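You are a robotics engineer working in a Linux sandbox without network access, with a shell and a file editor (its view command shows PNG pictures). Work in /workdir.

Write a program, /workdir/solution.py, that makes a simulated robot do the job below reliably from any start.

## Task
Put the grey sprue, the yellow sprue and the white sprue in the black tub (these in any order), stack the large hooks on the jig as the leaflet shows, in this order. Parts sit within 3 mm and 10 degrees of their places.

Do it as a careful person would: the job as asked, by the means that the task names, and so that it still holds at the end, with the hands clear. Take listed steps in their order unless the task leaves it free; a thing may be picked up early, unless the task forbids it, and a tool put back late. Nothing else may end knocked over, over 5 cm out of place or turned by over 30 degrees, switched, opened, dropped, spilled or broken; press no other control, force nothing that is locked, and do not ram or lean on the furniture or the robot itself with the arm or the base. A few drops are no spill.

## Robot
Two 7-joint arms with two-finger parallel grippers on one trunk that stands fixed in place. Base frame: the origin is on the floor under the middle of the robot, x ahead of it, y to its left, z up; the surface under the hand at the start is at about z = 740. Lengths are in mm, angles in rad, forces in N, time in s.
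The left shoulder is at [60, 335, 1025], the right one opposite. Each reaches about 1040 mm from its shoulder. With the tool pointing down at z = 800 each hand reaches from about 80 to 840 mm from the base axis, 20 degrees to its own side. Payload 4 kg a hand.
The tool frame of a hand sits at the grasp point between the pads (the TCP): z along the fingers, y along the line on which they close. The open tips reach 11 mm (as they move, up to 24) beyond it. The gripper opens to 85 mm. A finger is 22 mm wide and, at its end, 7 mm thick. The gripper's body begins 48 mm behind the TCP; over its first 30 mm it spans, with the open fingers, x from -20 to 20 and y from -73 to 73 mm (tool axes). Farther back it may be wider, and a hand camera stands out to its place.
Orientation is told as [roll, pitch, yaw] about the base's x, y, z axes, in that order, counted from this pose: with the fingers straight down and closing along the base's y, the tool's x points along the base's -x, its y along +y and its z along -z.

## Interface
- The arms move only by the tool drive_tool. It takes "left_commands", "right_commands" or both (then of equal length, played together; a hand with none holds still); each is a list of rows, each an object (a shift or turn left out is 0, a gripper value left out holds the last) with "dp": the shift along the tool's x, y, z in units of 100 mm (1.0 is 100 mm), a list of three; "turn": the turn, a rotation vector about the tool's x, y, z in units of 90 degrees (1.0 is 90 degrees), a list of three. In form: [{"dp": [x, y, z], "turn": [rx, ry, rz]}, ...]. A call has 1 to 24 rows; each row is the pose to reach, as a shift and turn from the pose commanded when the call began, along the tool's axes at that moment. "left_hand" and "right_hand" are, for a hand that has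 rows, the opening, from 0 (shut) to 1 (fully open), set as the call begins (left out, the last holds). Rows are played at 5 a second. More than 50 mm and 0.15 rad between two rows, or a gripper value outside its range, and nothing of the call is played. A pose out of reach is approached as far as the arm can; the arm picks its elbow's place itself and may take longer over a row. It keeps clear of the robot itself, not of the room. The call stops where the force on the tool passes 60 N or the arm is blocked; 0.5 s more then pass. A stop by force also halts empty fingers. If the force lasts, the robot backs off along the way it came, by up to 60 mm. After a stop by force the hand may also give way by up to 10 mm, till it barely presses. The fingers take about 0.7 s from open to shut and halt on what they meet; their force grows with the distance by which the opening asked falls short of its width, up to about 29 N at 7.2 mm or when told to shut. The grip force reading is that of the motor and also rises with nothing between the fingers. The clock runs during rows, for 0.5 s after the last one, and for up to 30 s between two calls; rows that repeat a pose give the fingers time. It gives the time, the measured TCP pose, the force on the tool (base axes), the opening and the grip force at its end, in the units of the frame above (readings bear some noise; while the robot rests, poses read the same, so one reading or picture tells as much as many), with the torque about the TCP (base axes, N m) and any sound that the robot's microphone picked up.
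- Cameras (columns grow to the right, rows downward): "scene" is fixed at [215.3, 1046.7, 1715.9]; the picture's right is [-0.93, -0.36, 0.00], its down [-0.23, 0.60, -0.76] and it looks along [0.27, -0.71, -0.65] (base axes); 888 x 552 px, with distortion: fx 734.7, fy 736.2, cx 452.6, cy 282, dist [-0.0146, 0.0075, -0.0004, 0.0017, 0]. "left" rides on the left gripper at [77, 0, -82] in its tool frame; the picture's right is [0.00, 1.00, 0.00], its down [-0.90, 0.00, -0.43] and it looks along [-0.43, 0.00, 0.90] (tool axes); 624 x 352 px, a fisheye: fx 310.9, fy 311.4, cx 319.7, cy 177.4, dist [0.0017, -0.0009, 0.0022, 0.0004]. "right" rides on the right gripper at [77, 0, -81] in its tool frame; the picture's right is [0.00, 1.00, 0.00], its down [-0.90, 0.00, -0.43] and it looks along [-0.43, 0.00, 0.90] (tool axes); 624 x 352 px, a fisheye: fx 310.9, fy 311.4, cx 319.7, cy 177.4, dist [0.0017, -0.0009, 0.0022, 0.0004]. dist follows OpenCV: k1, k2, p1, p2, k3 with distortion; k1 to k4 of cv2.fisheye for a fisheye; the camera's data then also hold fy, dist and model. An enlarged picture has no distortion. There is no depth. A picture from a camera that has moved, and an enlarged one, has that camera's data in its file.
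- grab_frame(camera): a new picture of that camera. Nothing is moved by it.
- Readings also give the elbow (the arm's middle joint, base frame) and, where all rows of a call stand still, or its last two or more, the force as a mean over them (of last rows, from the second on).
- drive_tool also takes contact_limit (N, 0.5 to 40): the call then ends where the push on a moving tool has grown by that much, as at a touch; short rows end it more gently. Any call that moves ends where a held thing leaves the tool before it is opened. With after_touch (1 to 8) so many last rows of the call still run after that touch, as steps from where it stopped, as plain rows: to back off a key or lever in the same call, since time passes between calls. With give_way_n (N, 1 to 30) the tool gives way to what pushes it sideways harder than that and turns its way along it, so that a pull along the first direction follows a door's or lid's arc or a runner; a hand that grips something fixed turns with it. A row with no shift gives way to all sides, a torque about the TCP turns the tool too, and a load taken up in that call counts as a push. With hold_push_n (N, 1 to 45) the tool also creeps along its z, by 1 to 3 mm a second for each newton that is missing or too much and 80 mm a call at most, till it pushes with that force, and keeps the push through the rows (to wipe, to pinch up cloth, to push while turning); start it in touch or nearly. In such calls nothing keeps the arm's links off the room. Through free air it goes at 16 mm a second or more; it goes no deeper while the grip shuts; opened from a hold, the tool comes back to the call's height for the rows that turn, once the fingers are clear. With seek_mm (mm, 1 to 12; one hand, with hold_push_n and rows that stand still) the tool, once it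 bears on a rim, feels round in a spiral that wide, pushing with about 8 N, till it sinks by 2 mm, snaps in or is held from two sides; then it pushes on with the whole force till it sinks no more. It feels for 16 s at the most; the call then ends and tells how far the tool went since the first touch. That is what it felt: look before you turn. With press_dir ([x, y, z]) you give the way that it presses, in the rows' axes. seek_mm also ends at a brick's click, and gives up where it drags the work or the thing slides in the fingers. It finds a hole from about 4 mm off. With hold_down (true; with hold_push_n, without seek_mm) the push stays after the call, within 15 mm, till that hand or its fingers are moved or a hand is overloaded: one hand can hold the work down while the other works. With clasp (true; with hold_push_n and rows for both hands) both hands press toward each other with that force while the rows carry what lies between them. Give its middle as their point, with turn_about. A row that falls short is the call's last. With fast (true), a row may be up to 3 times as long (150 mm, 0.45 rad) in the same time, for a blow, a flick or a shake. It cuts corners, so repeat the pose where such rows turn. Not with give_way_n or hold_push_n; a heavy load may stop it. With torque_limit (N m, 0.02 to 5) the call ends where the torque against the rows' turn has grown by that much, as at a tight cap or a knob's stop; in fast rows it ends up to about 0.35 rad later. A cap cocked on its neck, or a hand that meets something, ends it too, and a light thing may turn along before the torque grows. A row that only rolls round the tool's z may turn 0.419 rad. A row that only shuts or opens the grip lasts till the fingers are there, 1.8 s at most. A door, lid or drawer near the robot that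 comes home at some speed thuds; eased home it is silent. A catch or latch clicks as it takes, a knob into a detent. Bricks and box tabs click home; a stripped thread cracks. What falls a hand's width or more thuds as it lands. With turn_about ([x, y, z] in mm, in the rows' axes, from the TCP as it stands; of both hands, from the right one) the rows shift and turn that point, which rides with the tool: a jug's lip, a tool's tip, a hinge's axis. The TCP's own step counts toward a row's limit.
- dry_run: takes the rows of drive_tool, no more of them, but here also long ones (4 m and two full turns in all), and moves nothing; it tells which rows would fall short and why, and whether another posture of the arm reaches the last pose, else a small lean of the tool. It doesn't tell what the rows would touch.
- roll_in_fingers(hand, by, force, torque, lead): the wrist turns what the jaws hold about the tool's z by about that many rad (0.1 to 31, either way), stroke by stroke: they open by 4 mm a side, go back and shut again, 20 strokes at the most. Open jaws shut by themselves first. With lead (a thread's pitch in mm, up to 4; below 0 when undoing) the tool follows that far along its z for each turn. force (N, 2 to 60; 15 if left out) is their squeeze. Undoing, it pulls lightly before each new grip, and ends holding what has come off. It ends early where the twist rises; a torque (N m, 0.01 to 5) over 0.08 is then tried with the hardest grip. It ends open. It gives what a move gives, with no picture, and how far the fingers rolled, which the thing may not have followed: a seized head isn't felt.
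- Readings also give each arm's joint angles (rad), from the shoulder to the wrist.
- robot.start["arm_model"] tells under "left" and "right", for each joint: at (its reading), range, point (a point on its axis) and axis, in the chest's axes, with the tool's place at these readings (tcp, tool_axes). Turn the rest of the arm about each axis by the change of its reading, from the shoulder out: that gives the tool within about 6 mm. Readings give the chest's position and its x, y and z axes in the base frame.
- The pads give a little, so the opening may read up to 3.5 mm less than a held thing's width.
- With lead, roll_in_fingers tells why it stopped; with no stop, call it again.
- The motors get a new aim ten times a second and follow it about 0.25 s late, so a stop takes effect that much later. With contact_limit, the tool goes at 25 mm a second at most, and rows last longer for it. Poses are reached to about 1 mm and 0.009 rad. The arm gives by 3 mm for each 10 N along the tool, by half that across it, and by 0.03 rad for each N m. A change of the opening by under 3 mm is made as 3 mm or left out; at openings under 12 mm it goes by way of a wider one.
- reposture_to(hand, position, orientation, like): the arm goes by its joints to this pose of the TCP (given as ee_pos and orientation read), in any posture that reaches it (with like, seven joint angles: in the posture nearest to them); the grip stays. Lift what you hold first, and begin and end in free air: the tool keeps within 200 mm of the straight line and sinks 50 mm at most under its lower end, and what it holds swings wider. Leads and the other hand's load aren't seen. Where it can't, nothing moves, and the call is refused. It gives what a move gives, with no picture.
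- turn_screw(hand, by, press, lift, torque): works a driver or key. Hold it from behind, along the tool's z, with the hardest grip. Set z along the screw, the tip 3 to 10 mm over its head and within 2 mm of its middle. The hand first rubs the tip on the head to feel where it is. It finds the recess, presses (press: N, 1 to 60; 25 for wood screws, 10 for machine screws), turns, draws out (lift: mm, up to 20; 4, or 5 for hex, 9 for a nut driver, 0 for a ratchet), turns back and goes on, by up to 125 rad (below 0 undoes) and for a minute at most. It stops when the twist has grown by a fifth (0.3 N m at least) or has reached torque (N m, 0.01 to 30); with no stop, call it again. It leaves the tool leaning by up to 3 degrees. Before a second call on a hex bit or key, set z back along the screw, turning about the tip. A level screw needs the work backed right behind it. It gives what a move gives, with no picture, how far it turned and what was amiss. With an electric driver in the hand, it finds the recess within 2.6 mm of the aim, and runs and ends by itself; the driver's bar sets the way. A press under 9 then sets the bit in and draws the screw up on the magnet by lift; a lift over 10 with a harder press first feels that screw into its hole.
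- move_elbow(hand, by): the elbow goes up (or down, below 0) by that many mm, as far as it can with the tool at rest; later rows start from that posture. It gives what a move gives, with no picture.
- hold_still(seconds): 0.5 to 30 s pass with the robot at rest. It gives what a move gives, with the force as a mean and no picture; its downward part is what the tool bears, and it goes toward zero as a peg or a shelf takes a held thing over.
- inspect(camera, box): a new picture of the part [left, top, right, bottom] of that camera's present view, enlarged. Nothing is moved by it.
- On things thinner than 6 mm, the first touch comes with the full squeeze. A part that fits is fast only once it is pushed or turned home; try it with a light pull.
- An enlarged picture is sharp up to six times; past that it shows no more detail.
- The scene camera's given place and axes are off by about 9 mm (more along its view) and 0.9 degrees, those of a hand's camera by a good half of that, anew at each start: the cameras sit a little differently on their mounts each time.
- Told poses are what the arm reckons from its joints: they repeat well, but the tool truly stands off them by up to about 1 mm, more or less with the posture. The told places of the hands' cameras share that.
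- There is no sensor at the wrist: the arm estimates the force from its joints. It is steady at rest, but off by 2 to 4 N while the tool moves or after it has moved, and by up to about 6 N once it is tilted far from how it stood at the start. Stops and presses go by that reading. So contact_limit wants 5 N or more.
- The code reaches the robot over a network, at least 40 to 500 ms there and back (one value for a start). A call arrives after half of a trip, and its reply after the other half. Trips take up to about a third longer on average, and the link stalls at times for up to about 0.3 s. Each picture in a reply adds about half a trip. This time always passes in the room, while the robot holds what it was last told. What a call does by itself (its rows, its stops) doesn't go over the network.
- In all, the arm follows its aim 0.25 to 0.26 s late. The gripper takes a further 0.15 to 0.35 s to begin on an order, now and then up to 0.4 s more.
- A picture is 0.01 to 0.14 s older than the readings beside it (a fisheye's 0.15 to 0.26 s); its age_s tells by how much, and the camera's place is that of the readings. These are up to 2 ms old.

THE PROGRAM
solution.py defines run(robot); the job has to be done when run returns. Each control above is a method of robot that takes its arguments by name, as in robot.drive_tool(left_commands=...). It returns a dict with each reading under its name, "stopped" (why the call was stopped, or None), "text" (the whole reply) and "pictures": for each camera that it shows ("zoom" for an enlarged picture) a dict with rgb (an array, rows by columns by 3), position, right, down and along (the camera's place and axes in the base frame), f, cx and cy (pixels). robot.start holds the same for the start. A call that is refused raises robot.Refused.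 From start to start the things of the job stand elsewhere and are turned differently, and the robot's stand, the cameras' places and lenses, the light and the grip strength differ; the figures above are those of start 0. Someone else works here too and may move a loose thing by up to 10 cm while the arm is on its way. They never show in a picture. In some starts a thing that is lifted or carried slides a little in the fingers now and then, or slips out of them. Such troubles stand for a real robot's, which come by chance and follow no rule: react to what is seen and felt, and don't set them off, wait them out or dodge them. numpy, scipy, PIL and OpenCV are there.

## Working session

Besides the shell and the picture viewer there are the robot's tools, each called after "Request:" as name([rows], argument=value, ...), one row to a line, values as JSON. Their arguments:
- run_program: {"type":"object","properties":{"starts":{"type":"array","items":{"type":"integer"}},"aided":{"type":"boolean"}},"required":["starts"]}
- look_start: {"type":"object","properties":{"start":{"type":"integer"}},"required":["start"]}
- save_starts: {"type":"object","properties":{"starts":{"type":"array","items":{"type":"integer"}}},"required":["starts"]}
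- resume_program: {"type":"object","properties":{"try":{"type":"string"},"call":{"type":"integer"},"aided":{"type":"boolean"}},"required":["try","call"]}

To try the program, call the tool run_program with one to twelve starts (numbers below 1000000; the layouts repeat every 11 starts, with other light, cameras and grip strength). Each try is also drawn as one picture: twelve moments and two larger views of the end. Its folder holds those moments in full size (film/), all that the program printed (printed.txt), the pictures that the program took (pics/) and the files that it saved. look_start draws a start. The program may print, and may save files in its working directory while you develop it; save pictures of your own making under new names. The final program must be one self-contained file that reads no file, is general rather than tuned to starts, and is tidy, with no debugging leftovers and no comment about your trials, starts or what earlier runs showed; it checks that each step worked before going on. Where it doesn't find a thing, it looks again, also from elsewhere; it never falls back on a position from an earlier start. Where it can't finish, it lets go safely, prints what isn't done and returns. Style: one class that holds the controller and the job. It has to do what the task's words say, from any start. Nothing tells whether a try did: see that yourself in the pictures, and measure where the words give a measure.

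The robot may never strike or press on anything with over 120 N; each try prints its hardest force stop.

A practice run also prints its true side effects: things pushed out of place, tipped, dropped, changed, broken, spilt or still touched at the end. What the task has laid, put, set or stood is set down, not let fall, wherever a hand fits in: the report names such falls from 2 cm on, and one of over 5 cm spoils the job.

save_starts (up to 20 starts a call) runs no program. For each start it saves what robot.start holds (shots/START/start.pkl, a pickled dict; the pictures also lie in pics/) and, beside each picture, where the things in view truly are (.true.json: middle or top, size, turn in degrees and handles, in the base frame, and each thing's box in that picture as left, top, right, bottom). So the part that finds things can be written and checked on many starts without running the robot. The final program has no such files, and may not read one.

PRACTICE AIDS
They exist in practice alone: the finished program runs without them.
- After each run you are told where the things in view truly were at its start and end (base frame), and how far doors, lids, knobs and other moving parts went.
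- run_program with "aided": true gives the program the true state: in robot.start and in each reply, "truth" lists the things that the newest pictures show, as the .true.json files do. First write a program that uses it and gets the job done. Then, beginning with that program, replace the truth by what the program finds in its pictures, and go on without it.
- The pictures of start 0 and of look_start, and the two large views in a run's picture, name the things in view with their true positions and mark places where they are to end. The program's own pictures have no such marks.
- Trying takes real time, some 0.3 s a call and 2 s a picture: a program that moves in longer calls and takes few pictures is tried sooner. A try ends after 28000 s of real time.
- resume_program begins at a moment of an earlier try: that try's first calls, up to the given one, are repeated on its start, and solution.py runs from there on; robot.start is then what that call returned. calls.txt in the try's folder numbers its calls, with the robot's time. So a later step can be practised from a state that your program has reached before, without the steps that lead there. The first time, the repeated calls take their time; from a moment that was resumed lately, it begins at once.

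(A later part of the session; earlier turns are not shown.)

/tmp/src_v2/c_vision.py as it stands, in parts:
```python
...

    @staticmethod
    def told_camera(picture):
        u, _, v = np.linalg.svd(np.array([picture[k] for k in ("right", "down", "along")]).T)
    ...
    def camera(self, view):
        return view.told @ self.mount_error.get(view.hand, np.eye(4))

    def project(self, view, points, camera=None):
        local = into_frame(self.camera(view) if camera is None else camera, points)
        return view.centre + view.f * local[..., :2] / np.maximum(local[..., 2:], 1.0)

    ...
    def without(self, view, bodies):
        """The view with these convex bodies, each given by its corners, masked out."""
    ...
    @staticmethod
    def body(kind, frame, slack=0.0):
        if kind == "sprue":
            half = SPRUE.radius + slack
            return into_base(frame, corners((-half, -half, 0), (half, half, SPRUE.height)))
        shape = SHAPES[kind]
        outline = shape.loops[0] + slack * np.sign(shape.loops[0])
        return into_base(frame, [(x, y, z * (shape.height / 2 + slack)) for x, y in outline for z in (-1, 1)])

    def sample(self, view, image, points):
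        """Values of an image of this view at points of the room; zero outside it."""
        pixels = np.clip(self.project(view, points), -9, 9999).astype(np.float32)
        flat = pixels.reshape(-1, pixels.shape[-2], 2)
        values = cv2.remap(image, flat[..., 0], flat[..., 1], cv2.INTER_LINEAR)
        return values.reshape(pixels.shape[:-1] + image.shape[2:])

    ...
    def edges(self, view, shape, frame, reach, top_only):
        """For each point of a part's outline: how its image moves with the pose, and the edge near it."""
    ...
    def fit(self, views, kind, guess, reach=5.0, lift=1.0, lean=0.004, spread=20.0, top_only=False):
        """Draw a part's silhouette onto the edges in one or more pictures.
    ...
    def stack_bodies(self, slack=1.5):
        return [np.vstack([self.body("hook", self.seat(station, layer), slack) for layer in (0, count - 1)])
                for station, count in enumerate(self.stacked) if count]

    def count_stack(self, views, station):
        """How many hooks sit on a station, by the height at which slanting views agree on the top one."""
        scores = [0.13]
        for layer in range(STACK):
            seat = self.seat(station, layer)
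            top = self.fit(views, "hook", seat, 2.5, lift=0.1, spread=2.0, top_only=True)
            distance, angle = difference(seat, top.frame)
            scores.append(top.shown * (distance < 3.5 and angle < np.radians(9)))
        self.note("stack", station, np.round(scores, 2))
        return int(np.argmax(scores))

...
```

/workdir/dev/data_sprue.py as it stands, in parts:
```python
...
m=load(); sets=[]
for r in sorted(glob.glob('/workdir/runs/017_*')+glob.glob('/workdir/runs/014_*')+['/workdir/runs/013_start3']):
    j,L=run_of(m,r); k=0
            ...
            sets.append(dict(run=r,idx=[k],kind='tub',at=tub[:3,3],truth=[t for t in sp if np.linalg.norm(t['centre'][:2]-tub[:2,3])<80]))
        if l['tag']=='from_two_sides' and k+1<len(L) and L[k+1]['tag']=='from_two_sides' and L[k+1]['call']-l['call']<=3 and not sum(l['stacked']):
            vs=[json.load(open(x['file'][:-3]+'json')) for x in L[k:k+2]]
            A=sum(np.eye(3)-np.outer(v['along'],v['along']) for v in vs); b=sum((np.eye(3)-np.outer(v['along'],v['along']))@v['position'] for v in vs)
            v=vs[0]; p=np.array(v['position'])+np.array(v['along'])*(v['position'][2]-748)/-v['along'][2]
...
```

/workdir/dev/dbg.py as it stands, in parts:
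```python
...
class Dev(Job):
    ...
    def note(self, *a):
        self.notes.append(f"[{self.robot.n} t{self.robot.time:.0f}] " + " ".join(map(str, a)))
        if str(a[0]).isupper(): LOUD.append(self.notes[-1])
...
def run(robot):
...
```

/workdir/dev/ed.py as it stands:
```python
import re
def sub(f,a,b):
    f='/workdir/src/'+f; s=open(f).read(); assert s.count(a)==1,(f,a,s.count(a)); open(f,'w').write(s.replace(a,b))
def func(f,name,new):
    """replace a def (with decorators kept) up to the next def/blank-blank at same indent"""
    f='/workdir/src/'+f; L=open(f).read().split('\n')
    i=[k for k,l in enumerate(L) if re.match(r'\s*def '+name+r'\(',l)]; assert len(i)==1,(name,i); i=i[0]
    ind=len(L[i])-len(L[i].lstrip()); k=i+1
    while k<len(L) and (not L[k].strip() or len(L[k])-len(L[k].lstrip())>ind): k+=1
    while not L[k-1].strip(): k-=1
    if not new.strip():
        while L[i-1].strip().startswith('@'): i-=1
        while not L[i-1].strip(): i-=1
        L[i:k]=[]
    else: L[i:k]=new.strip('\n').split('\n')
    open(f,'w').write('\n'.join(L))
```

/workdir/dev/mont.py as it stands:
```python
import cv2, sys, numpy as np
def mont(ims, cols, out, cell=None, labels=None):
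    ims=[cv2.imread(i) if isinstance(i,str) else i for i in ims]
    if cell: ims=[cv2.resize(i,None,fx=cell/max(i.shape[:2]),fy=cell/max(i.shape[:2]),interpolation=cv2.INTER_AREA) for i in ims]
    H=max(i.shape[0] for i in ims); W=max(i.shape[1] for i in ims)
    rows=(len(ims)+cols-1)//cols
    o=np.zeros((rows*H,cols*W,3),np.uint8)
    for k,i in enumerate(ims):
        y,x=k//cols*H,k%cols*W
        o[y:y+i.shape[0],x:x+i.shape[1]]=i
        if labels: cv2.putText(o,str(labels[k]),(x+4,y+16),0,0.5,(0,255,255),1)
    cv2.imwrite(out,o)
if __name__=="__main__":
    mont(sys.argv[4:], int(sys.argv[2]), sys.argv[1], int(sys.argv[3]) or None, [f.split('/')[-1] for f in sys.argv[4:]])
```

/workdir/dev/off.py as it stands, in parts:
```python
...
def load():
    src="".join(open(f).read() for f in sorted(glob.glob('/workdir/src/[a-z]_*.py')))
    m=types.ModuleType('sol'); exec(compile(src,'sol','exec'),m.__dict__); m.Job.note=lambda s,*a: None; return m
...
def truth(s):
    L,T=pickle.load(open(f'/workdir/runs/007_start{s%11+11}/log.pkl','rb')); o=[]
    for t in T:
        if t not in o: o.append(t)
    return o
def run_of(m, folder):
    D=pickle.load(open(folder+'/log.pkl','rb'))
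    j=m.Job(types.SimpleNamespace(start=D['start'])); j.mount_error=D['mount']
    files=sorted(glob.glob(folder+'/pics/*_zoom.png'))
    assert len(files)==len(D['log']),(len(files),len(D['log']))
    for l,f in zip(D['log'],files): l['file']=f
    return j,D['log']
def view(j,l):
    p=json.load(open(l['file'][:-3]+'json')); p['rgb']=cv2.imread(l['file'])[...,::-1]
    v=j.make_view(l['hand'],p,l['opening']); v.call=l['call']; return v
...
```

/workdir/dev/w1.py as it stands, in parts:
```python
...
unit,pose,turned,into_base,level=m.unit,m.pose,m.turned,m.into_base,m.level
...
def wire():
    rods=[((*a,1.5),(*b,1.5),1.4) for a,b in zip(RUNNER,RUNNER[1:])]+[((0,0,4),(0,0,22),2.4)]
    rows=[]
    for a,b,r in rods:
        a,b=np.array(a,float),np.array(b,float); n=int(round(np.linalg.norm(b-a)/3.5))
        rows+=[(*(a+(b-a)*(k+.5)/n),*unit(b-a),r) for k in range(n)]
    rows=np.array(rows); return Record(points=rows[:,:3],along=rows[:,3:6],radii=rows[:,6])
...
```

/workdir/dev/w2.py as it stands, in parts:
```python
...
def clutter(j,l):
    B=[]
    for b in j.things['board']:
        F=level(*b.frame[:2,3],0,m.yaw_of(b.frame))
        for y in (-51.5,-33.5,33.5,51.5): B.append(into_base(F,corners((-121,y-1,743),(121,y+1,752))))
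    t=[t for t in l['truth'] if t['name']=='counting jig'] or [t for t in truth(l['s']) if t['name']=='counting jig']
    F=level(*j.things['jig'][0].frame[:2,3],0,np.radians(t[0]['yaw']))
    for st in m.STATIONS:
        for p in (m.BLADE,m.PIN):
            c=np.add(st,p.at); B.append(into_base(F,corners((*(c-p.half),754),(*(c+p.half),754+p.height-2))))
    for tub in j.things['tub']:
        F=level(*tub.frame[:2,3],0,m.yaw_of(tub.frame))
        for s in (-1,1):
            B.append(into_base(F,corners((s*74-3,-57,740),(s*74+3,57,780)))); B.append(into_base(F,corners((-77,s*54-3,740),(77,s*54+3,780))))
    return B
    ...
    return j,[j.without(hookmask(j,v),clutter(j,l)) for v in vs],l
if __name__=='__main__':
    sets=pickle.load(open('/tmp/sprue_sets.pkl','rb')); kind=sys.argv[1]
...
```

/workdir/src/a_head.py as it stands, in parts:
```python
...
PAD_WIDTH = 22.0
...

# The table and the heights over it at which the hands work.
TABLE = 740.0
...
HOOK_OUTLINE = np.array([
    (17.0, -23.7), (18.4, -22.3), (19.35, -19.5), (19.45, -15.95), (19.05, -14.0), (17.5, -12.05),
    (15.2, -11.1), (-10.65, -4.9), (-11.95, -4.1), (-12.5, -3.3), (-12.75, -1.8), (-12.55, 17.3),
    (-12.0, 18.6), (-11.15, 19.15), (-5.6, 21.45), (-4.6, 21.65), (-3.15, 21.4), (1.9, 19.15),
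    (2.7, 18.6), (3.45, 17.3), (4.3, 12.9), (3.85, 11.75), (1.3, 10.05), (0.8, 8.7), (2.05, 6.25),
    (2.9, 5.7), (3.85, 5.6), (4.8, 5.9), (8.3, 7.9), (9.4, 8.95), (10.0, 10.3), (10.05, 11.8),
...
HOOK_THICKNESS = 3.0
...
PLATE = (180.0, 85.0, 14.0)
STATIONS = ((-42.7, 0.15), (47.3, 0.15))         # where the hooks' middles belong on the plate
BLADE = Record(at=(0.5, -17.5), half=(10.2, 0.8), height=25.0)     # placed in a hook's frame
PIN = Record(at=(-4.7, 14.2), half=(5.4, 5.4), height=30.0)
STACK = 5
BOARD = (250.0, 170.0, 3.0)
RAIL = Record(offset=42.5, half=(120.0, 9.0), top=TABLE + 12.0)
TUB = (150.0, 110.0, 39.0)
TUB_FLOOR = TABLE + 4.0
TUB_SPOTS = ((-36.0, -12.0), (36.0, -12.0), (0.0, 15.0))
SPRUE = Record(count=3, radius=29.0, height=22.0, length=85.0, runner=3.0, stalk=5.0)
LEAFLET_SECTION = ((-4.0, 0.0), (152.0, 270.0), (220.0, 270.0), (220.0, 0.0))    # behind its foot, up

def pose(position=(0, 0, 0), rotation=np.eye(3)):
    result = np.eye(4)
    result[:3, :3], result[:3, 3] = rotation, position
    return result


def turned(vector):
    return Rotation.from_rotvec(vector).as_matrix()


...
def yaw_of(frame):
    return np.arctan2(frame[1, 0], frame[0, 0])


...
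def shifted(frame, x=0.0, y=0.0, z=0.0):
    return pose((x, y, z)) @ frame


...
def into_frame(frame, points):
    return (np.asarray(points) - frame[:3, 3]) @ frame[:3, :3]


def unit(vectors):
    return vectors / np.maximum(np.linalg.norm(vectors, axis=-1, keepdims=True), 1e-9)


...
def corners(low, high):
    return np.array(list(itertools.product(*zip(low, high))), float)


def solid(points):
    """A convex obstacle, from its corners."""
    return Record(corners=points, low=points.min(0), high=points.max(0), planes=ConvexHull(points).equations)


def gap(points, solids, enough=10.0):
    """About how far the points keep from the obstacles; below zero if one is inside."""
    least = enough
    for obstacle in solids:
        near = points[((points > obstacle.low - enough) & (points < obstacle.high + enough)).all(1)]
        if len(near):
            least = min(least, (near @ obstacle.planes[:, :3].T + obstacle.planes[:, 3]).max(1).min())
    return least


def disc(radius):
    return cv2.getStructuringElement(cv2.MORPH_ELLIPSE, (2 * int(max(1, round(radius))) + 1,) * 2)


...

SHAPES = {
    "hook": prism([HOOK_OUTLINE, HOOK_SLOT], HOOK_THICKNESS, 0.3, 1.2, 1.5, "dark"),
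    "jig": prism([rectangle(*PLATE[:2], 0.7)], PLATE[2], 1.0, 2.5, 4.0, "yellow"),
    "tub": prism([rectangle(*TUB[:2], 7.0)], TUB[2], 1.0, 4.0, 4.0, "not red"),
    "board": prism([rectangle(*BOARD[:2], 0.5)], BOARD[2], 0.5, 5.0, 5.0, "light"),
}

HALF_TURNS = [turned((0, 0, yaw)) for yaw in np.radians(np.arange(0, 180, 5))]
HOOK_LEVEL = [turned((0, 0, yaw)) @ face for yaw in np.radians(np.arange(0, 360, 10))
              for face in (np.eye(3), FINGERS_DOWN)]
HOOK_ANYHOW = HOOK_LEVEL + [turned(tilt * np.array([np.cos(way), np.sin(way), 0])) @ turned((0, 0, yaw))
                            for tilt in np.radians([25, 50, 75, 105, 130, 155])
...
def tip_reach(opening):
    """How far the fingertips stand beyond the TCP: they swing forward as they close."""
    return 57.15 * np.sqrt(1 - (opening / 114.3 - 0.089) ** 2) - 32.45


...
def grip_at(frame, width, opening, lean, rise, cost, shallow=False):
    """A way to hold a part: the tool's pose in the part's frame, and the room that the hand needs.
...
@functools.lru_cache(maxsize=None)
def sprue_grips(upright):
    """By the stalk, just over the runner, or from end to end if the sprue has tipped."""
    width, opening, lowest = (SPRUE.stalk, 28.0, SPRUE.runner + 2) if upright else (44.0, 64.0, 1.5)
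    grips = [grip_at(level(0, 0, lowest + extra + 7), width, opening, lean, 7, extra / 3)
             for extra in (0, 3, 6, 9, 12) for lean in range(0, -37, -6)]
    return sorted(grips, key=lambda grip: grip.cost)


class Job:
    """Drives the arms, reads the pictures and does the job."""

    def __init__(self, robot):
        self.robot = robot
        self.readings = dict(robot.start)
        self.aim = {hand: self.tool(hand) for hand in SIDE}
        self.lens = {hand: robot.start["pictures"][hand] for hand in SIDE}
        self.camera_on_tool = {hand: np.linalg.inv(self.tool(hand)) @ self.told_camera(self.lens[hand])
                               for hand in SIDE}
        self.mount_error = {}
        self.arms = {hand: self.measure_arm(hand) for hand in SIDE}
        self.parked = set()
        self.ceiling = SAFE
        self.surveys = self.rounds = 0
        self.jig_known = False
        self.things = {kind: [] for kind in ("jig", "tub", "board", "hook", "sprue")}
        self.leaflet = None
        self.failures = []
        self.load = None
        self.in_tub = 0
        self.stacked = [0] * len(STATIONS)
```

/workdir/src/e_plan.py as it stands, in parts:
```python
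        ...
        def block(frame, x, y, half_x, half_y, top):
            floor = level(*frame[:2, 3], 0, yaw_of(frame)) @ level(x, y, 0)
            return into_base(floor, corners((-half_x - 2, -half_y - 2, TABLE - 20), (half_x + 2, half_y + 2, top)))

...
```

```bash
pkill -f w2.py; cd /workdir/dev && cat > k1.py <<'E'
from off import *
from types import SimpleNamespace as Record
m=load()
def pairs():
    for r in sorted(glob.glob('/workdir/runs/014_*'))+['/workdir/runs/013_start3']:
        j,L=run_of(m,r)
        for k in range(len(L)-1):
            a,b=L[k:k+2]
            if a['tag']==b['tag']=='from_two_sides' and b['call']-a['call']<=3:
                p=json.load(open(a['file'][:-3]+'json')); q=json.load(open(b['file'][:-3]+'json'))
                jig=a['things']['jig'][0].frame
                if all(abs(np.linalg.norm(np.array(x['position'])-jig[:3,3])-212)<12 and (jig[:3,3]-x['position'])@x['along']>200 for x in (p,q)):
                    T=[t for t in b['truth'] if t['name']=='counting jig']
                    if not T: continue
                    J=m.level(*T[0]['centre'][:2],747,np.radians(T[0]['yaw']))
                    n=[sum(t['name']=='large hook' and t['tilt']<4 and np.linalg.norm(m.into_base(J,(*s,0))[:2]-t['centre'][:2])<4 for t in b['truth']) for s in m.STATIONS]
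                    yield r,j,a,b,J,n
def height(j,views,station,plates):
    # far outer edges of the stack, per view relative to the plate in that view
    S=m.SHAPES['hook']; outer=np.arange(len(S.points))<np.argmax(np.linalg.norm(np.diff(S.points,axis=0),axis=1)>5)+1
    hull=cv2.convexHull(np.float32(m.HOOK_OUTLINE)); onh=np.array([abs(cv2.pointPolygonTest(hull,tuple(map(float,p[:2])),True))<0.7 for p in S.points])
    best=[]
    for layer in range(5):
        rows=[]
        for v,plate in zip(views,plates):
            F=plate@m.level(*m.STATIONS[station],7+(layer+.5)*3)
            jac,off,free,found,sc,_=j.edges(v,S,F,5.0,True)
            ok=found&onh; rows.append((jac[ok][:,[0,1,2,5]]/sc[ok,None],off[ok]/sc[ok],free&onh))
        A,b,fr=map(np.concatenate,zip(*rows)); x=np.zeros(4); prior=np.diag([1/1.5**2,1/1.5**2,1/5**2,1/0.03**2])
        for s in (2,1,0.6,0.4,0.4):
            w=1/(1+((b-A@x)/s)**2)/1.0
            x=np.linalg.solve(A.T@(A*w[:,None])+prior,A.T@(w*b))
        best.append(((np.abs(b-A@x)<0.6).sum()/max(1,fr.sum()),layer+1+x[2]/3))
    return max(best)
E_=[]
if __name__=='__main__':
  for r,j,a,b,J,n in pairs():
    j.things=a['things']; vs=[view(j,a),view(j,b)]
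    F=j.fit(vs,'jig',J).frame; pl=[j.fit([v],'jig',F,3.0,lift=0.01,spread=2).frame for v in vs]
    for st in (0,1):
        q,h=height(j,vs,st,pl); E_.append((n[st],q,h))
        if n[st] and abs(h-n[st])>0.35: print(r[-2:],b['call'],st,n[st],round(h,2),round(q,2),end=' | ')
  E_=np.array(E_); print()
  for n in range(6):
    e=E_[E_[:,0]==n]; print(n,len(e),'q',e[:,1].min().round(2),np.median(e[:,1]).round(2),e[:,1].max().round(2),'h',e[:,2].mean().round(2),e[:,2].std().round(2))
E
python3 k1.py
```

```text
22 153 0 1 0.43 0.75 | 22 171 0 1 0.43 0.75 | 22 171 1 1 0.47 0.69 | 22 188 0 2 1.42 0.76 | 22 188 1 1 0.48 0.7 | 22 207 0 2 1.43 0.77 | 22 207 1 2 1.47 0.72 | 22 226 0 2 1.46 0.79 | 22 226 1 3 2.5 0.85 | 22 244 0 3 2.43 0.83 | 22 244 1 3 2.51 0.85 | 22 262 0 4 3.42 0.88 | 22 262 1 3 2.49 0.86 | 22 284 0 4 3.37 0.83 | 22 284 1 3 2.46 0.85 | 23 176 0 1 0.5 0.75 | 23 193 0 1 0.53 0.75 | 23 193 1 1 0.47 0.77 | 23 211 0 2 1.56 0.77 | 23 211 1 1 0.5 0.77 | 23 228 0 2 1.59 0.78 | 23 228 1 2 1.48 0.77 | 23 247 0 3 2.51 0.89 | 23 247 1 2 1.49 0.9 | 23 266 0 3 2.58 0.8 | 23 266 1 3 2.43 0.79 | 23 285 0 4 3.49 0.91 | 23 285 1 3 2.44 0.96 | 23 305 0 4 3.48 0.82 | 23 305 1 4 3.55 0.8 | 23 323 0 5 4.57 0.88 | 23 323 1 4 3.55 0.78 | 23 340 0 5 4.53 0.88 | 23 340 1 5 4.47 0.87 | 25 215 0 1 0.24 0.82 | 25 260 0 1 0.18 0.83 | 25 277 0 1 0.21 0.82 | 25 295 0 1 0.17 0.81 | 25 295 1 1 0.17 0.73 | 25 312 0 2 1.28 0.86 | 25 312 1 1 0.28 0.74 | 25 330 0 3 2.32 0.88 | 25 330 1 1 0.31 0.77 | 25 372 0 3 2.21 0.88 | 25 372 1 2 1.31 0.78 | 25 402 0 3 2.28 0.88 | 25 402 1 2 1.32 0.78 | 25 420 0 3 2.2 0.88 | 25 420 1 3 2.27 0.8 | 25 490 0 4 3.42 0.87 | 25 490 1 3 2.31 0.79 | 26 121 0 1 0.62 0.74 | 26 139 0 1 0.58 0.73 | 26 139 1 1 0.43 0.76 | 26 158 1 1 0.48 0.74 | 26 175 0 2 1.62 0.74 | 26 175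 1 2 1.46 0.82 | 26 193 1 2 1.45 0.82 | 26 212 1 3 2.51 0.84 | 26 229 1 4 3.53 0.85 | 26 248 1 4 3.49 0.84 | 26 265 1 5 4.48 0.89 | 26 283 1 5 4.51 0.88 | 26 309 0 5 4.65 0.87 | 26 309 1 5 4.45 0.9 | 26 332 1 5 4.55 0.87 | t3 122 0 1 0.36 0.76 | t3 155 0 1 0.38 0.79 | t3 155 1 1 0.46 0.76 | 
0 19 q 0.04 0.06 0.17 h 3.24 1.61
1 22 q 0.69 0.76 0.83 h 0.39 0.13
2 15 q 0.72 0.78 0.9 h 1.47 0.11
3 19 q 0.71 0.85 0.96 h 2.45 0.15
4 11 q 0.77 0.83 0.91 h 3.52 0.1
5 10 q 0.87 0.88 0.9 h 4.56 0.09
```

```bash
cd /workdir/dev && cat > k2.py <<'E'
from k1 import *
import collections
R=collections.defaultdict(list)
for r,j,a,b,J,n in pairs():
    j.things=a['things']; vs=[view(j,a),view(j,b)]
    F=j.fit(vs,'jig',J).frame; G=F.copy(); G[2,3]=747
    pl=[j.fit([v],'jig',G,3.0,lift=0.01,spread=2).frame for v in vs]
    for st in (0,1):
        if n[st]: R[r[-2:]].append((F[2,3],height(j,vs,st,pl)[1]-n[st],*[np.degrees(np.arccos(m.unit(j.camera(v)[:3,3]-F[:3,3])[2])) for v in vs]))
for k,v in R.items(): print(k,np.mean(v,0).round(2),np.std(v,0).round(2))
E
python3 k2.py
```

```text
22 [747.68  -0.41  35.46  35.37] [0.1  0.05 0.32 0.4 ]
23 [747.94  -0.3   35.24  35.28] [0.19 0.04 0.15 0.23]
25 [747.63  -0.61  34.63  34.49] [0.22 0.04 0.22 0.36]
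26 [747.39  -0.35  35.41  35.38] [0.21 0.1  0.29 0.21]
t3 [748.05  -0.42  36.93  36.57] [0.09 0.01 0.01 0.07]
```

```bash
cd /workdir/dev && python3 - <<'E'
from ed import *
# ---------------- head
sub('a_head.py','''TUB_SPOTS = ((-36.0, -12.0), (36.0, -12.0), (0.0, 15.0))
SPRUE = Record(count=3, radius=29.0, height=22.0, length=85.0, runner=3.0, stalk=5.0)
''','''TUB_SPOTS = ((-42.0, 0.0), (42.0, 0.0), (0.0, -20.0), (0.0, 20.0), (0.0, 0.0))
SPRUES = 3
RUNNER = np.array([(-19.8, -12.4, -3.5), (-20.5, -1.0, -3.5), (-16.3, 5.3, -3.5), (0.0, 7.0, -3.5),
                   (12.5, 4.7, -3.5), (20.2, -5.1, -3.5), (18.3, -13.0, -3.5)])
STALK = np.array([(0.0, 5.0, -1.0), (0.0, 5.0, 17.0)])
SPRUE_PINCHES = ((0.0, 5.0, 7.0), (0.0, 5.0, 11.0), (0.0, 5.0, 15.0), (-20.0, -8.0, -3.5), (19.4, -8.5, -3.5),
                 (-16.3, 5.3, -3.5), (15.0, 1.5, -3.5))
SPRUE_ROLLS = np.radians([0, -94, -116, 131])       # upright, on its back, propped up, on its three ends
''')
sub('a_head.py','''SHAPES = {''','''def wire(rods, spacing):
    """A part made of round rods, each given by its ends and radius: points along them, and which way they run."""
    rows = []
    for a, b, radius in rods:
        count = int(round(np.linalg.norm(b - a) / spacing))
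        rows += [(a + (b - a) * (k + 0.5) / count, unit(b - a), radius) for k in range(count)]
    points, along, radii = map(np.array, zip(*rows))
    gauges, gauge = np.unique(radii, return_inverse=True)
    return Record(points=points, along=along, radii=radii, gauges=gauges, gauge=gauge)


def sprue_standing(rotation):
    """The pose of a sprue that is turned so and stands on the plane z = 0."""
    return pose((0, 0, (SPRUE.radii - SPRUE.points @ rotation[2]).max()), rotation)


SPRUE = wire([(a, b, 1.4) for a, b in zip(RUNNER, RUNNER[1:])] + [(*STALK, 2.4)], 3.5)
SPRUE_RESTS = np.array([sprue_standing(turned((0, 0, yaw)) @ turned((roll, 0, 0)))
                        for roll in SPRUE_ROLLS for yaw in np.radians(np.arange(0, 360, 12))])
SHAPES = {''')
sub('a_head.py','''}


HALF_TURNS''','''}
HALF_TURNS''')
sub('a_head.py','''# The table and the heights''','''# Maps on which thin wires are looked for.
WIRE_SCALE = 1.5            # pixels per mm
WIRE_WAYS = 8               # directions
WIRE_DOUBT = 0.3            # a point that looks less like a wire than this speaks against a pose

# The table and the heights''')
func('a_head.py','sprue_grips','')
sub('a_head.py','''


class Job:''','''


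def sprue_grips(frame):
    """Ways to pinch the stalk or an arm of a sprue with this pose, with the rest of it clear of the fingers."""
    grips, width, opening = [], 4.0, 20.0
    for point, yaw, lean, rise in itertools.product(into_base(frame, SPRUE_PINCHES), np.arange(24) * np.pi / 12,
                                                    (0, -9, -18, -27, -36), (9.0, 6.0, 3.5)):
        grip = grip_at(np.linalg.inv(frame) @ level(*point, yaw), width, opening, lean, rise, 0.0)
        x, y, z = into_frame(grip.tool, SPRUE.points).T
        depth = np.minimum(PAD_WIDTH / 2 - np.abs(x), tip_reach(width) - z)
        aside = np.abs(y[depth > -SPRUE.radii - 1.5])
        held = SPRUE.radii[(depth > 1) & (np.abs(y) < 3)].sum()
        if held > 2 and not ((aside > 4.5) & (aside < opening / 2 + 16)).any():
            grip.cost += 6 / held
            grips.append(grip)
    return sorted(grips, key=lambda grip: grip.cost)


class Job:''')
sub('a_head.py','''        self.in_tub = 0
''','')
sub('a_head.py','''        self.jig_known = False
''','''        self.jig_known = False
        self.margin = 0.3
''')
# ---------------- vision
func('c_vision.py','body','''
    def body(kind, frame, slack=0.0):
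        """Corners of a part, grown by some slack."""
        if kind == "sprue":
            spokes = np.vstack([np.eye(3), -np.eye(3)])[:, None] * (SPRUE.radii[:, None] + slack)
            return into_base(frame, (SPRUE.points + spokes).reshape(-1, 3))
        shape = SHAPES[kind]
        outline = shape.loops[0] + slack * np.sign(shape.loops[0])
        return into_base(frame, [(x, y, z * (shape.height / 2 + slack)) for x, y in outline for z in (-1, 1)])
''')
func('c_vision.py','count_stack','''
    def stack_height(self, views, plates, station):
        """Height of a stack in hooks, from where slanting views show its far edges; None if they do not."""
        shape, options = SHAPES["hook"], []
        hull = cv2.convexHull(np.float32(HOOK_OUTLINE))
        outer = np.array([abs(cv2.pointPolygonTest(hull, tuple(point[:2]), True)) < 0.7 for point in shape.points])
        prior = np.diag(1 / np.array([1.5, 1.5, 5.0, 0.03])) ** 2
        for layer in range(STACK):
            rows = [self.edges(view, shape, self.seat(station, layer, plate), 5.0, True)
                    for view, plate in zip(views, plates)]
            jacobian, offsets, free, found, scales, _ = map(np.concatenate, zip(*rows))
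            used = np.tile(outer, len(views))
            slopes, offsets = (jacobian / scales[:, None])[found & used][:, [0, 1, 2, 5]], (offsets / scales)[found & used]
            shift = np.zeros(4)
            for softness in (2.0, 1.0, 0.6, 0.4, 0.4):
                weights = 1 / (1 + ((offsets - slopes @ shift) / softness) ** 2)
                shift = np.linalg.solve(slopes.T @ (slopes * weights[:, None]) + prior, slopes.T @ (weights * offsets))
            share = (np.abs(offsets - slopes @ shift) < 0.6).sum() / max((free & used).sum(), 40)
            options.append((share, layer + 1.2 + shift[2] / HOOK_THICKNESS))
        share, height = max(options)
        self.note("stack", station, round(share, 2), round(height, 2))
        return 0.0 if share < 0.25 else height if share > 0.5 else None
''')
func('c_vision.py','seat','''
    def seat(self, station, layer, jig=None):
        """Where a hook belongs on the jig."""
        height = PLATE[2] / 2 + (layer + 0.5) * HOOK_THICKNESS
        return (self.things["jig"][0].frame if jig is None else jig) @ level(*STATIONS[station], height)
''')
s=open('../src/c_vision.py').read()
s=s[:s.index('    @staticmethod\n    def standing_out')]+'''    def uncluttered(self, view):
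        """The view without what could pass for a wire: known parts, rail sides, posts and tub walls."""
        bodies = self.posts() + self.tub_walls() + ([self.leaflet.corners] if self.leaflet else [])
        bodies += [block(board.frame, 0, side * RAIL.offset + edge * RAIL.half[1], RAIL.half[0], 1, RAIL.top,
                         TABLE + BOARD[2]) for board in self.things["board"] for side in (-1, 1) for edge in (-1, 1)]
        view = self.without(view, bodies)
        for kind, points, radius in (("hook", SHAPES["hook"].points, 3.0), ("sprue", SPRUE.points, 4.5)):
            for part in self.things[kind]:
                depth = into_frame(self.camera(view), part.frame[:3, 3])[2]
                for pixel in self.project(view, into_base(part.frame, points)) if depth > 60 else []:
                    cv2.circle(view.free, np.int32(pixel).tolist(), int(radius * view.f / depth) + 1, 0, -1)
        return view

    def wire_view(self, view, spot, reach):
        """A view cut down to a spot, with maps of how like a wire of each direction and gauge each pixel is."""
        scale = WIRE_SCALE * np.linalg.norm(self.camera(view)[:3, 3] - spot) / view.f
        size = int(3 * WIRE_SCALE * reach)
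        warp = np.column_stack([scale * np.eye(2), size / 2 - scale * self.project(view, spot)])
        rgb = cv2.warpAffine(cv2.GaussianBlur(view.rgb, (0, 0), 0.4 / scale), warp, (size, size))
        free = cv2.erode(cv2.warpAffine(view.free, warp, (size, size), flags=cv2.INTER_NEAREST), disc(2))
        red, green, blue = cv2.split(np.log(rgb + 15))
        colour = cv2.merge([(red + green + blue) / 3, 1.5 * (red - green), 0.7 * (green - blue)])
        y, x = np.mgrid[-9:10, -9:10] / WIRE_SCALE

        def strip(angle, offset, breadth=0.5):
            along, across = x * np.cos(angle) + y * np.sin(angle), y * np.cos(angle) - x * np.sin(angle)
            kernel = np.exp(-((along / 1.5) ** 2 + ((across - offset) / breadth) ** 2) / 2)
            return cv2.filter2D(colour, -1, kernel / kernel.sum())

        def unlike(a, b):
            return np.sqrt(cv2.transform((a - b) ** 2, np.ones((1, 3))))

        def likeness(angle, radius):
            middle, beside = strip(angle, 0, radius / 2), [strip(angle, side * (radius + 1)) for side in (-1, 1)]
            edges = [np.maximum(unlike(ground, middle), unlike(ground, strip(angle, side * (radius - 0.6))))
                     for side, ground in zip((-1, 1), beside)]
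            contrast = np.maximum(np.minimum(*edges) - 0.5 * unlike(*beside), 0)
            return (contrast ** 2 / (contrast ** 2 + 0.04 ** 2) - WIRE_DOUBT) * free

        maps = [[likeness(np.pi * k / WIRE_WAYS, radius) for radius in SPRUE.gauges] for k in range(WIRE_WAYS)]
        return Record(hand=view.hand, told=view.told, f=view.f * scale, centre=warp @ np.r_[view.centre, 1],
                      free=free, maps=np.array(maps + maps[:1]))

    def wire_ways(self, view, frames, spot):
        """For each point of a sprue with these poses: the direction of its wire in the view, and its length."""
        image = SPRUE.along @ np.swapaxes(frames[..., :3, :3], -1, -2)
        image = image @ (self.project(view, spot + np.eye(3)) - self.project(view, spot)) / WIRE_SCALE
        ways = np.arctan2(image[..., 1], image[..., 0]) * WIRE_WAYS / np.pi % WIRE_WAYS
        return ways, np.minimum(1, np.linalg.norm(image, axis=-1) + 0.1) / len(SPRUE.points)

    def wire_support(self, views, frame):
        """How much the views speak for a sprue with this pose, and how many times over they show it."""
        support = shown = 0.0
        for view in views:
            ways, lengths = self.wire_ways(view, frame, frame[:3, 3])
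            column, row = self.project(view, into_base(frame, SPRUE.points)).T
            support += lengths @ ndimage.map_coordinates(view.maps, [ways, SPRUE.gauge, row, column], order=1)
            shown += lengths @ ndimage.map_coordinates(view.free, [row, column], order=0)
        return support, shown

    def guess_sprues(self, views, spot, reach):
        """For each way in which a sprue can rest, its likeliest place round a spot; the best first."""
        cell, rim = 2.0, 14
        steps = np.arange(-int(reach / cell) - rim, int(reach / cell) + rim + 1) * cell
        z, x, y = np.meshgrid(np.arange(TABLE + 1, TABLE + 44, cell), spot[0] + steps, spot[1] + steps, indexing="ij")
        grid, count = np.stack([x, y, z], -1), len(steps) - 2 * rim
        floors = np.array([0, 2, 7])                # table, board or tub, rail or jig
        totals = np.zeros((len(SPRUE_RESTS), len(floors), count, count), np.float32)
        for view in views:
            pixels = np.clip(self.project(view, grid), -9, 9999).astype(np.float32).reshape(-1, len(steps), 2)
            volumes = [[cv2.remap(cv2.dilate(image, disc(1)), pixels, None, cv2.INTER_LINEAR).reshape(z.shape)
                        for image in images] for images in view.maps]
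            for total, rest, ways, lengths in zip(totals, SPRUE_RESTS, *self.wire_ways(view, SPRUE_RESTS, spot)):
                cells = np.round((into_base(rest, SPRUE.points) - (0, 0, 1)) / cell).astype(int) + (rim, rim, 0)
                for (i, j, k), way, gauge, length in zip(cells, ways, SPRUE.gauge, np.float32(lengths)):
                    total += length * volumes[round(way)][gauge][floors + k, i:i + count, j:j + count]
        guesses = []
        for total, rest in zip(totals, SPRUE_RESTS):
            k, i, j = np.unravel_index(total.argmax(), total.shape)
            guesses.append((total.max(), shifted(rest, *grid[floors[k], i + rim, j + rim] - (0, 0, 1))))
        return [frame for total, frame in sorted(guesses, key=lambda guess: -guess[0]) if total > 0.1]

    def find_sprue(self, views, spot, reach):
        """The clearest sprue round a spot that is not yet known, however it lies."""
        spot = np.r_[spot[:2], TABLE + 10]
        patch = spot + reach * np.array([(x, y, 0) for x in (-1, -0.5, 0, 0.5, 1) for y in (-1, -0.5, 0, 0.5, 1)])
        views = [view for view in views if self.sample(view, view.free, patch).mean() > 0.1
                 and unit(self.camera(view)[:3, 3] - spot)[2] > 0.55]
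        views = [self.wire_view(self.uncluttered(view), spot, reach + 25) for view in views]
        area = (int(40 * WIRE_SCALE),) * 2
        if all(cv2.blur(np.float32(view.maps.max((0, 1)) > 0.3), area).max() < 0.05 for view in views):
            return None
        best = Record(support=0.2, match=0.0)
        for guess in self.guess_sprues(views, spot, reach)[:5]:
            def moved(values):
                return pose(guess[:3, 3] + values[:3], turned(values[3:] / 15) @ guess[:3, :3])

            def misfit(values):
                sunk = max(0.0, TABLE - 1 - self.body("sprue", moved(values))[:, 2].min())
                return 0.02 * sunk + 0.0006 * values @ values - self.wire_support(views, moved(values))[0]

            options = {"initial_simplex": np.vstack([np.zeros(6), 1.5 * np.eye(6)]), "xatol": 0.15, "fatol": 0.005}
            frame = moved(optimize.minimize(misfit, np.zeros(6), method="Nelder-Mead", options=options).x)
            support, shown = self.wire_support(views, frame)
            if support > best.support:
                best = Record(kind="sprue", frame=frame, support=support, match=support / shown + WIRE_DOUBT)
        self.note("sprue seen", len(views), round(best.support, 2), round(best.match, 2), best.match and (best.frame[:3, 3].round(), np.degrees(np.arccos(best.frame[2, 2])).round()))
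        return best if best.match > 0.52 else None
'''
open('../src/c_vision.py','w').write(s)
sub('a_head.py','''def solid(points):''','''def block(frame, x, y, half_x, half_y, top, bottom=TABLE - 20):
    """Corners of an upright box whose middle, seen from above, is at (x, y) in a part's frame."""
    floor = level(*frame[:2, 3], 0, yaw_of(frame)) @ level(x, y, 0)
    return into_base(floor, corners((-half_x, -half_y, bottom), (half_x, half_y, top)))


def solid(points):''')
# ---------------- plan
func('e_plan.py','obstacles','''
    def posts(self, slack=0.0):
        foot = TABLE + PLATE[2]
        return [block(jig.frame, *np.add(station, post.at), *np.add(post.half, slack), foot + post.height, foot)
                for jig in self.things["jig"] for station in STATIONS for post in (BLADE, PIN)]

    def tub_walls(self, slack=0.0):
        x, y = TUB[0] / 2, TUB[1] / 2
        walls = [wall for side in (-1, 1) for wall in ((side * (x - 2), 0, 4, y), (0, side * (y - 2), x, 4))]
        return [block(tub.frame, *np.add(wall, (0, 0, slack, slack)), TABLE + TUB[2], TABLE)
                for tub in self.things["tub"] for wall in walls]

    def obstacles(self, but=None):
        """All that a hand must keep off, a little wider than it is."""
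        slack = 2.0
        bodies = [block(np.eye(4), 0, 0, 2000, 2000, TABLE)]
        for kind, size, top in (("board", BOARD, TABLE + BOARD[2]), ("jig", PLATE, TABLE + PLATE[2]),
                                ("tub", TUB, TUB_FLOOR)):
            bodies += [block(part.frame, 0, 0, size[0] / 2 + slack, size[1] / 2 + slack, top)
                       for part in self.things[kind]]
        bodies += [block(board.frame, 0, side * RAIL.offset, *np.add(RAIL.half, slack), RAIL.top)
                   for board in self.things["board"] for side in (-1, 1)]
        bodies += [self.body(kind, part.frame, 1.0) for kind in ("hook", "sprue")
                   for part in self.things[kind] if part is not but]
        return [solid(body) for body in bodies + self.posts(slack) + self.tub_walls(slack) + self.stack_bodies(0.0)]
''')
E
cat > w3.py <<'E'
from off import *
m=load(); notes=[]; m.Job.note=lambda s,*a: notes.append(a)
def err(F,T):
    c=m.into_base(F,(0,-3,6)); t=min(T,key=lambda t:np.linalg.norm(c-t['centre']))
    return t,np.linalg.norm(c-t['centre']),np.degrees(np.arccos(F[2,2]))-t['tilt']
def fixjig(j,T):
    t=[t for t in T if t['name']=='counting jig'][0]; j.things['jig'][0].frame=m.level(*j.things['jig'][0].frame[:3,3],np.radians(t['yaw']))
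kind=sys.argv[1]
if kind=='survey':
    for r in sys.argv[2:]:
        j,L=run_of(m,'/workdir/runs/'+r); s=int(r.split('start')[1]); O=[k for k,l in enumerate(L) if l['tag']=='overview']
        for idx in ([O[:8]]+([O[-8:]] if len(O)>10 else [])):
            l=L[min(idx[-1]+1,len(L)-1)]; j.things=l['things']; j.leaflet=l['leaflet']; j.things['sprue']=[]
            T={t['name']:t for k in idx for t in L[k]['truth']}; fixjig(j,T.values()); T=[t for t in T.values() if 'sprue' in t['name']]
            vs=[view(j,L[k]) for k in idx]; t0=time.time(); o=[]
            for x in (370,550,730,910):
                for y in range(-540,721,180):
                    while True:
                        p=j.find_sprue(vs,np.array([x,y]),92)
                        if not p: break
                        j.things['sprue'].append(p); t,d,a=err(p.frame,T); o.append(f"{t['name'][:2]}{t['tilt']} d{d:.0f} a{a:.0f} s{p.support:.2f} m{p.match:.2f}")
            print(r[-2:],' | '.join(o),round(time.time()-t0),flush=True)
else:
    sets=pickle.load(open('/tmp/sprue_sets.pkl','rb')); C={}; G=[];bad=[];t0=time.time();n=0
    for s in sets:
        if s['kind']!=kind: continue
        if s['run'] not in C: C[s['run']]=run_of(m,s['run'])
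        j,L=C[s['run']]; l=L[s['idx'][0]]; j.things=l['things']; j.leaflet=l['leaflet']; j.things['sprue']=[]
        fixjig(j,truth(int(s['run'].split('start')[1]))); vs=[view(j,L[k]) for k in s['idx']]; left=list(s['truth']); allT=[t for t in L[s['idx'][1 if kind!='tub' else 0]]['truth'] if 'sprue' in t['name']]
        if kind=='wide' and '017' not in s['run']: continue
        for k in range(4):
            p=j.find_sprue(vs,s['at'],dict(close=45,wide=110,tub=65)[kind]); n+=1
            if not p: break
            j.things['sprue'].append(p); t,d,a=err(p.frame,allT)
            if d<8: G.append((p.support,p.match,d,abs(a))); left=[x for x in left if x['name']!=t['name']]
            else: bad.append(f"F{s['run'][-2:]}:{l['call']} d{d:.0f} s{p.support:.2f} m{p.match:.2f}")
        if left: bad.append(f"M{s['run'][-2:]}:{l['call']}{left[0]['name'][:2]}")
    G=np.array(G); print(kind,len(G),'support',np.sort(G[:,0])[:3].round(2),'match',np.sort(G[:,1])[:3].round(2),'d',np.sort(G[:,2])[-4:].round(1),'a',np.sort(G[:,3])[-4:].round(),bad,round((time.time()-t0)/n,1))
E
export OMP_NUM_THREADS=1; (timeout 500 python3 w3.py close > /tmp/o1 2>&1; timeout 200 python3 w3.py tub >> /tmp/o1 2>&1) & timeout 520 python3 w3.py survey 017_start28 017_start29 > /tmp/o2 2>&1; wait; cat /tmp/o1 /tmp/o2
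```

```text
close 52 support [0.5  0.69 0.75] match [0.75 0.75 0.76] d [4.5 5.1 5.4 6.4] a [ 9. 10. 10. 11.] ['F34:64 d20 s0.37 m0.53'] 2.6
tub 23 support [0.24 0.32 0.37] match [0.59 0.66 0.73] d [4.  4.3 4.4 4.9] a [ 9. 11. 11. 11.] ['F22:130 d9 s0.62 m0.97', 'F22:130 d12 s0.52 m0.88', 'F22:130 d9 s0.32 m0.82', 'M22:130gr', 'F23:97 d9 s0.52 m0.90', 'M23:97wh'] 1.5
28 gr0 d2 a1 s0.70 m0.56 | wh0 d1 a8 s1.13 m0.56 330
```

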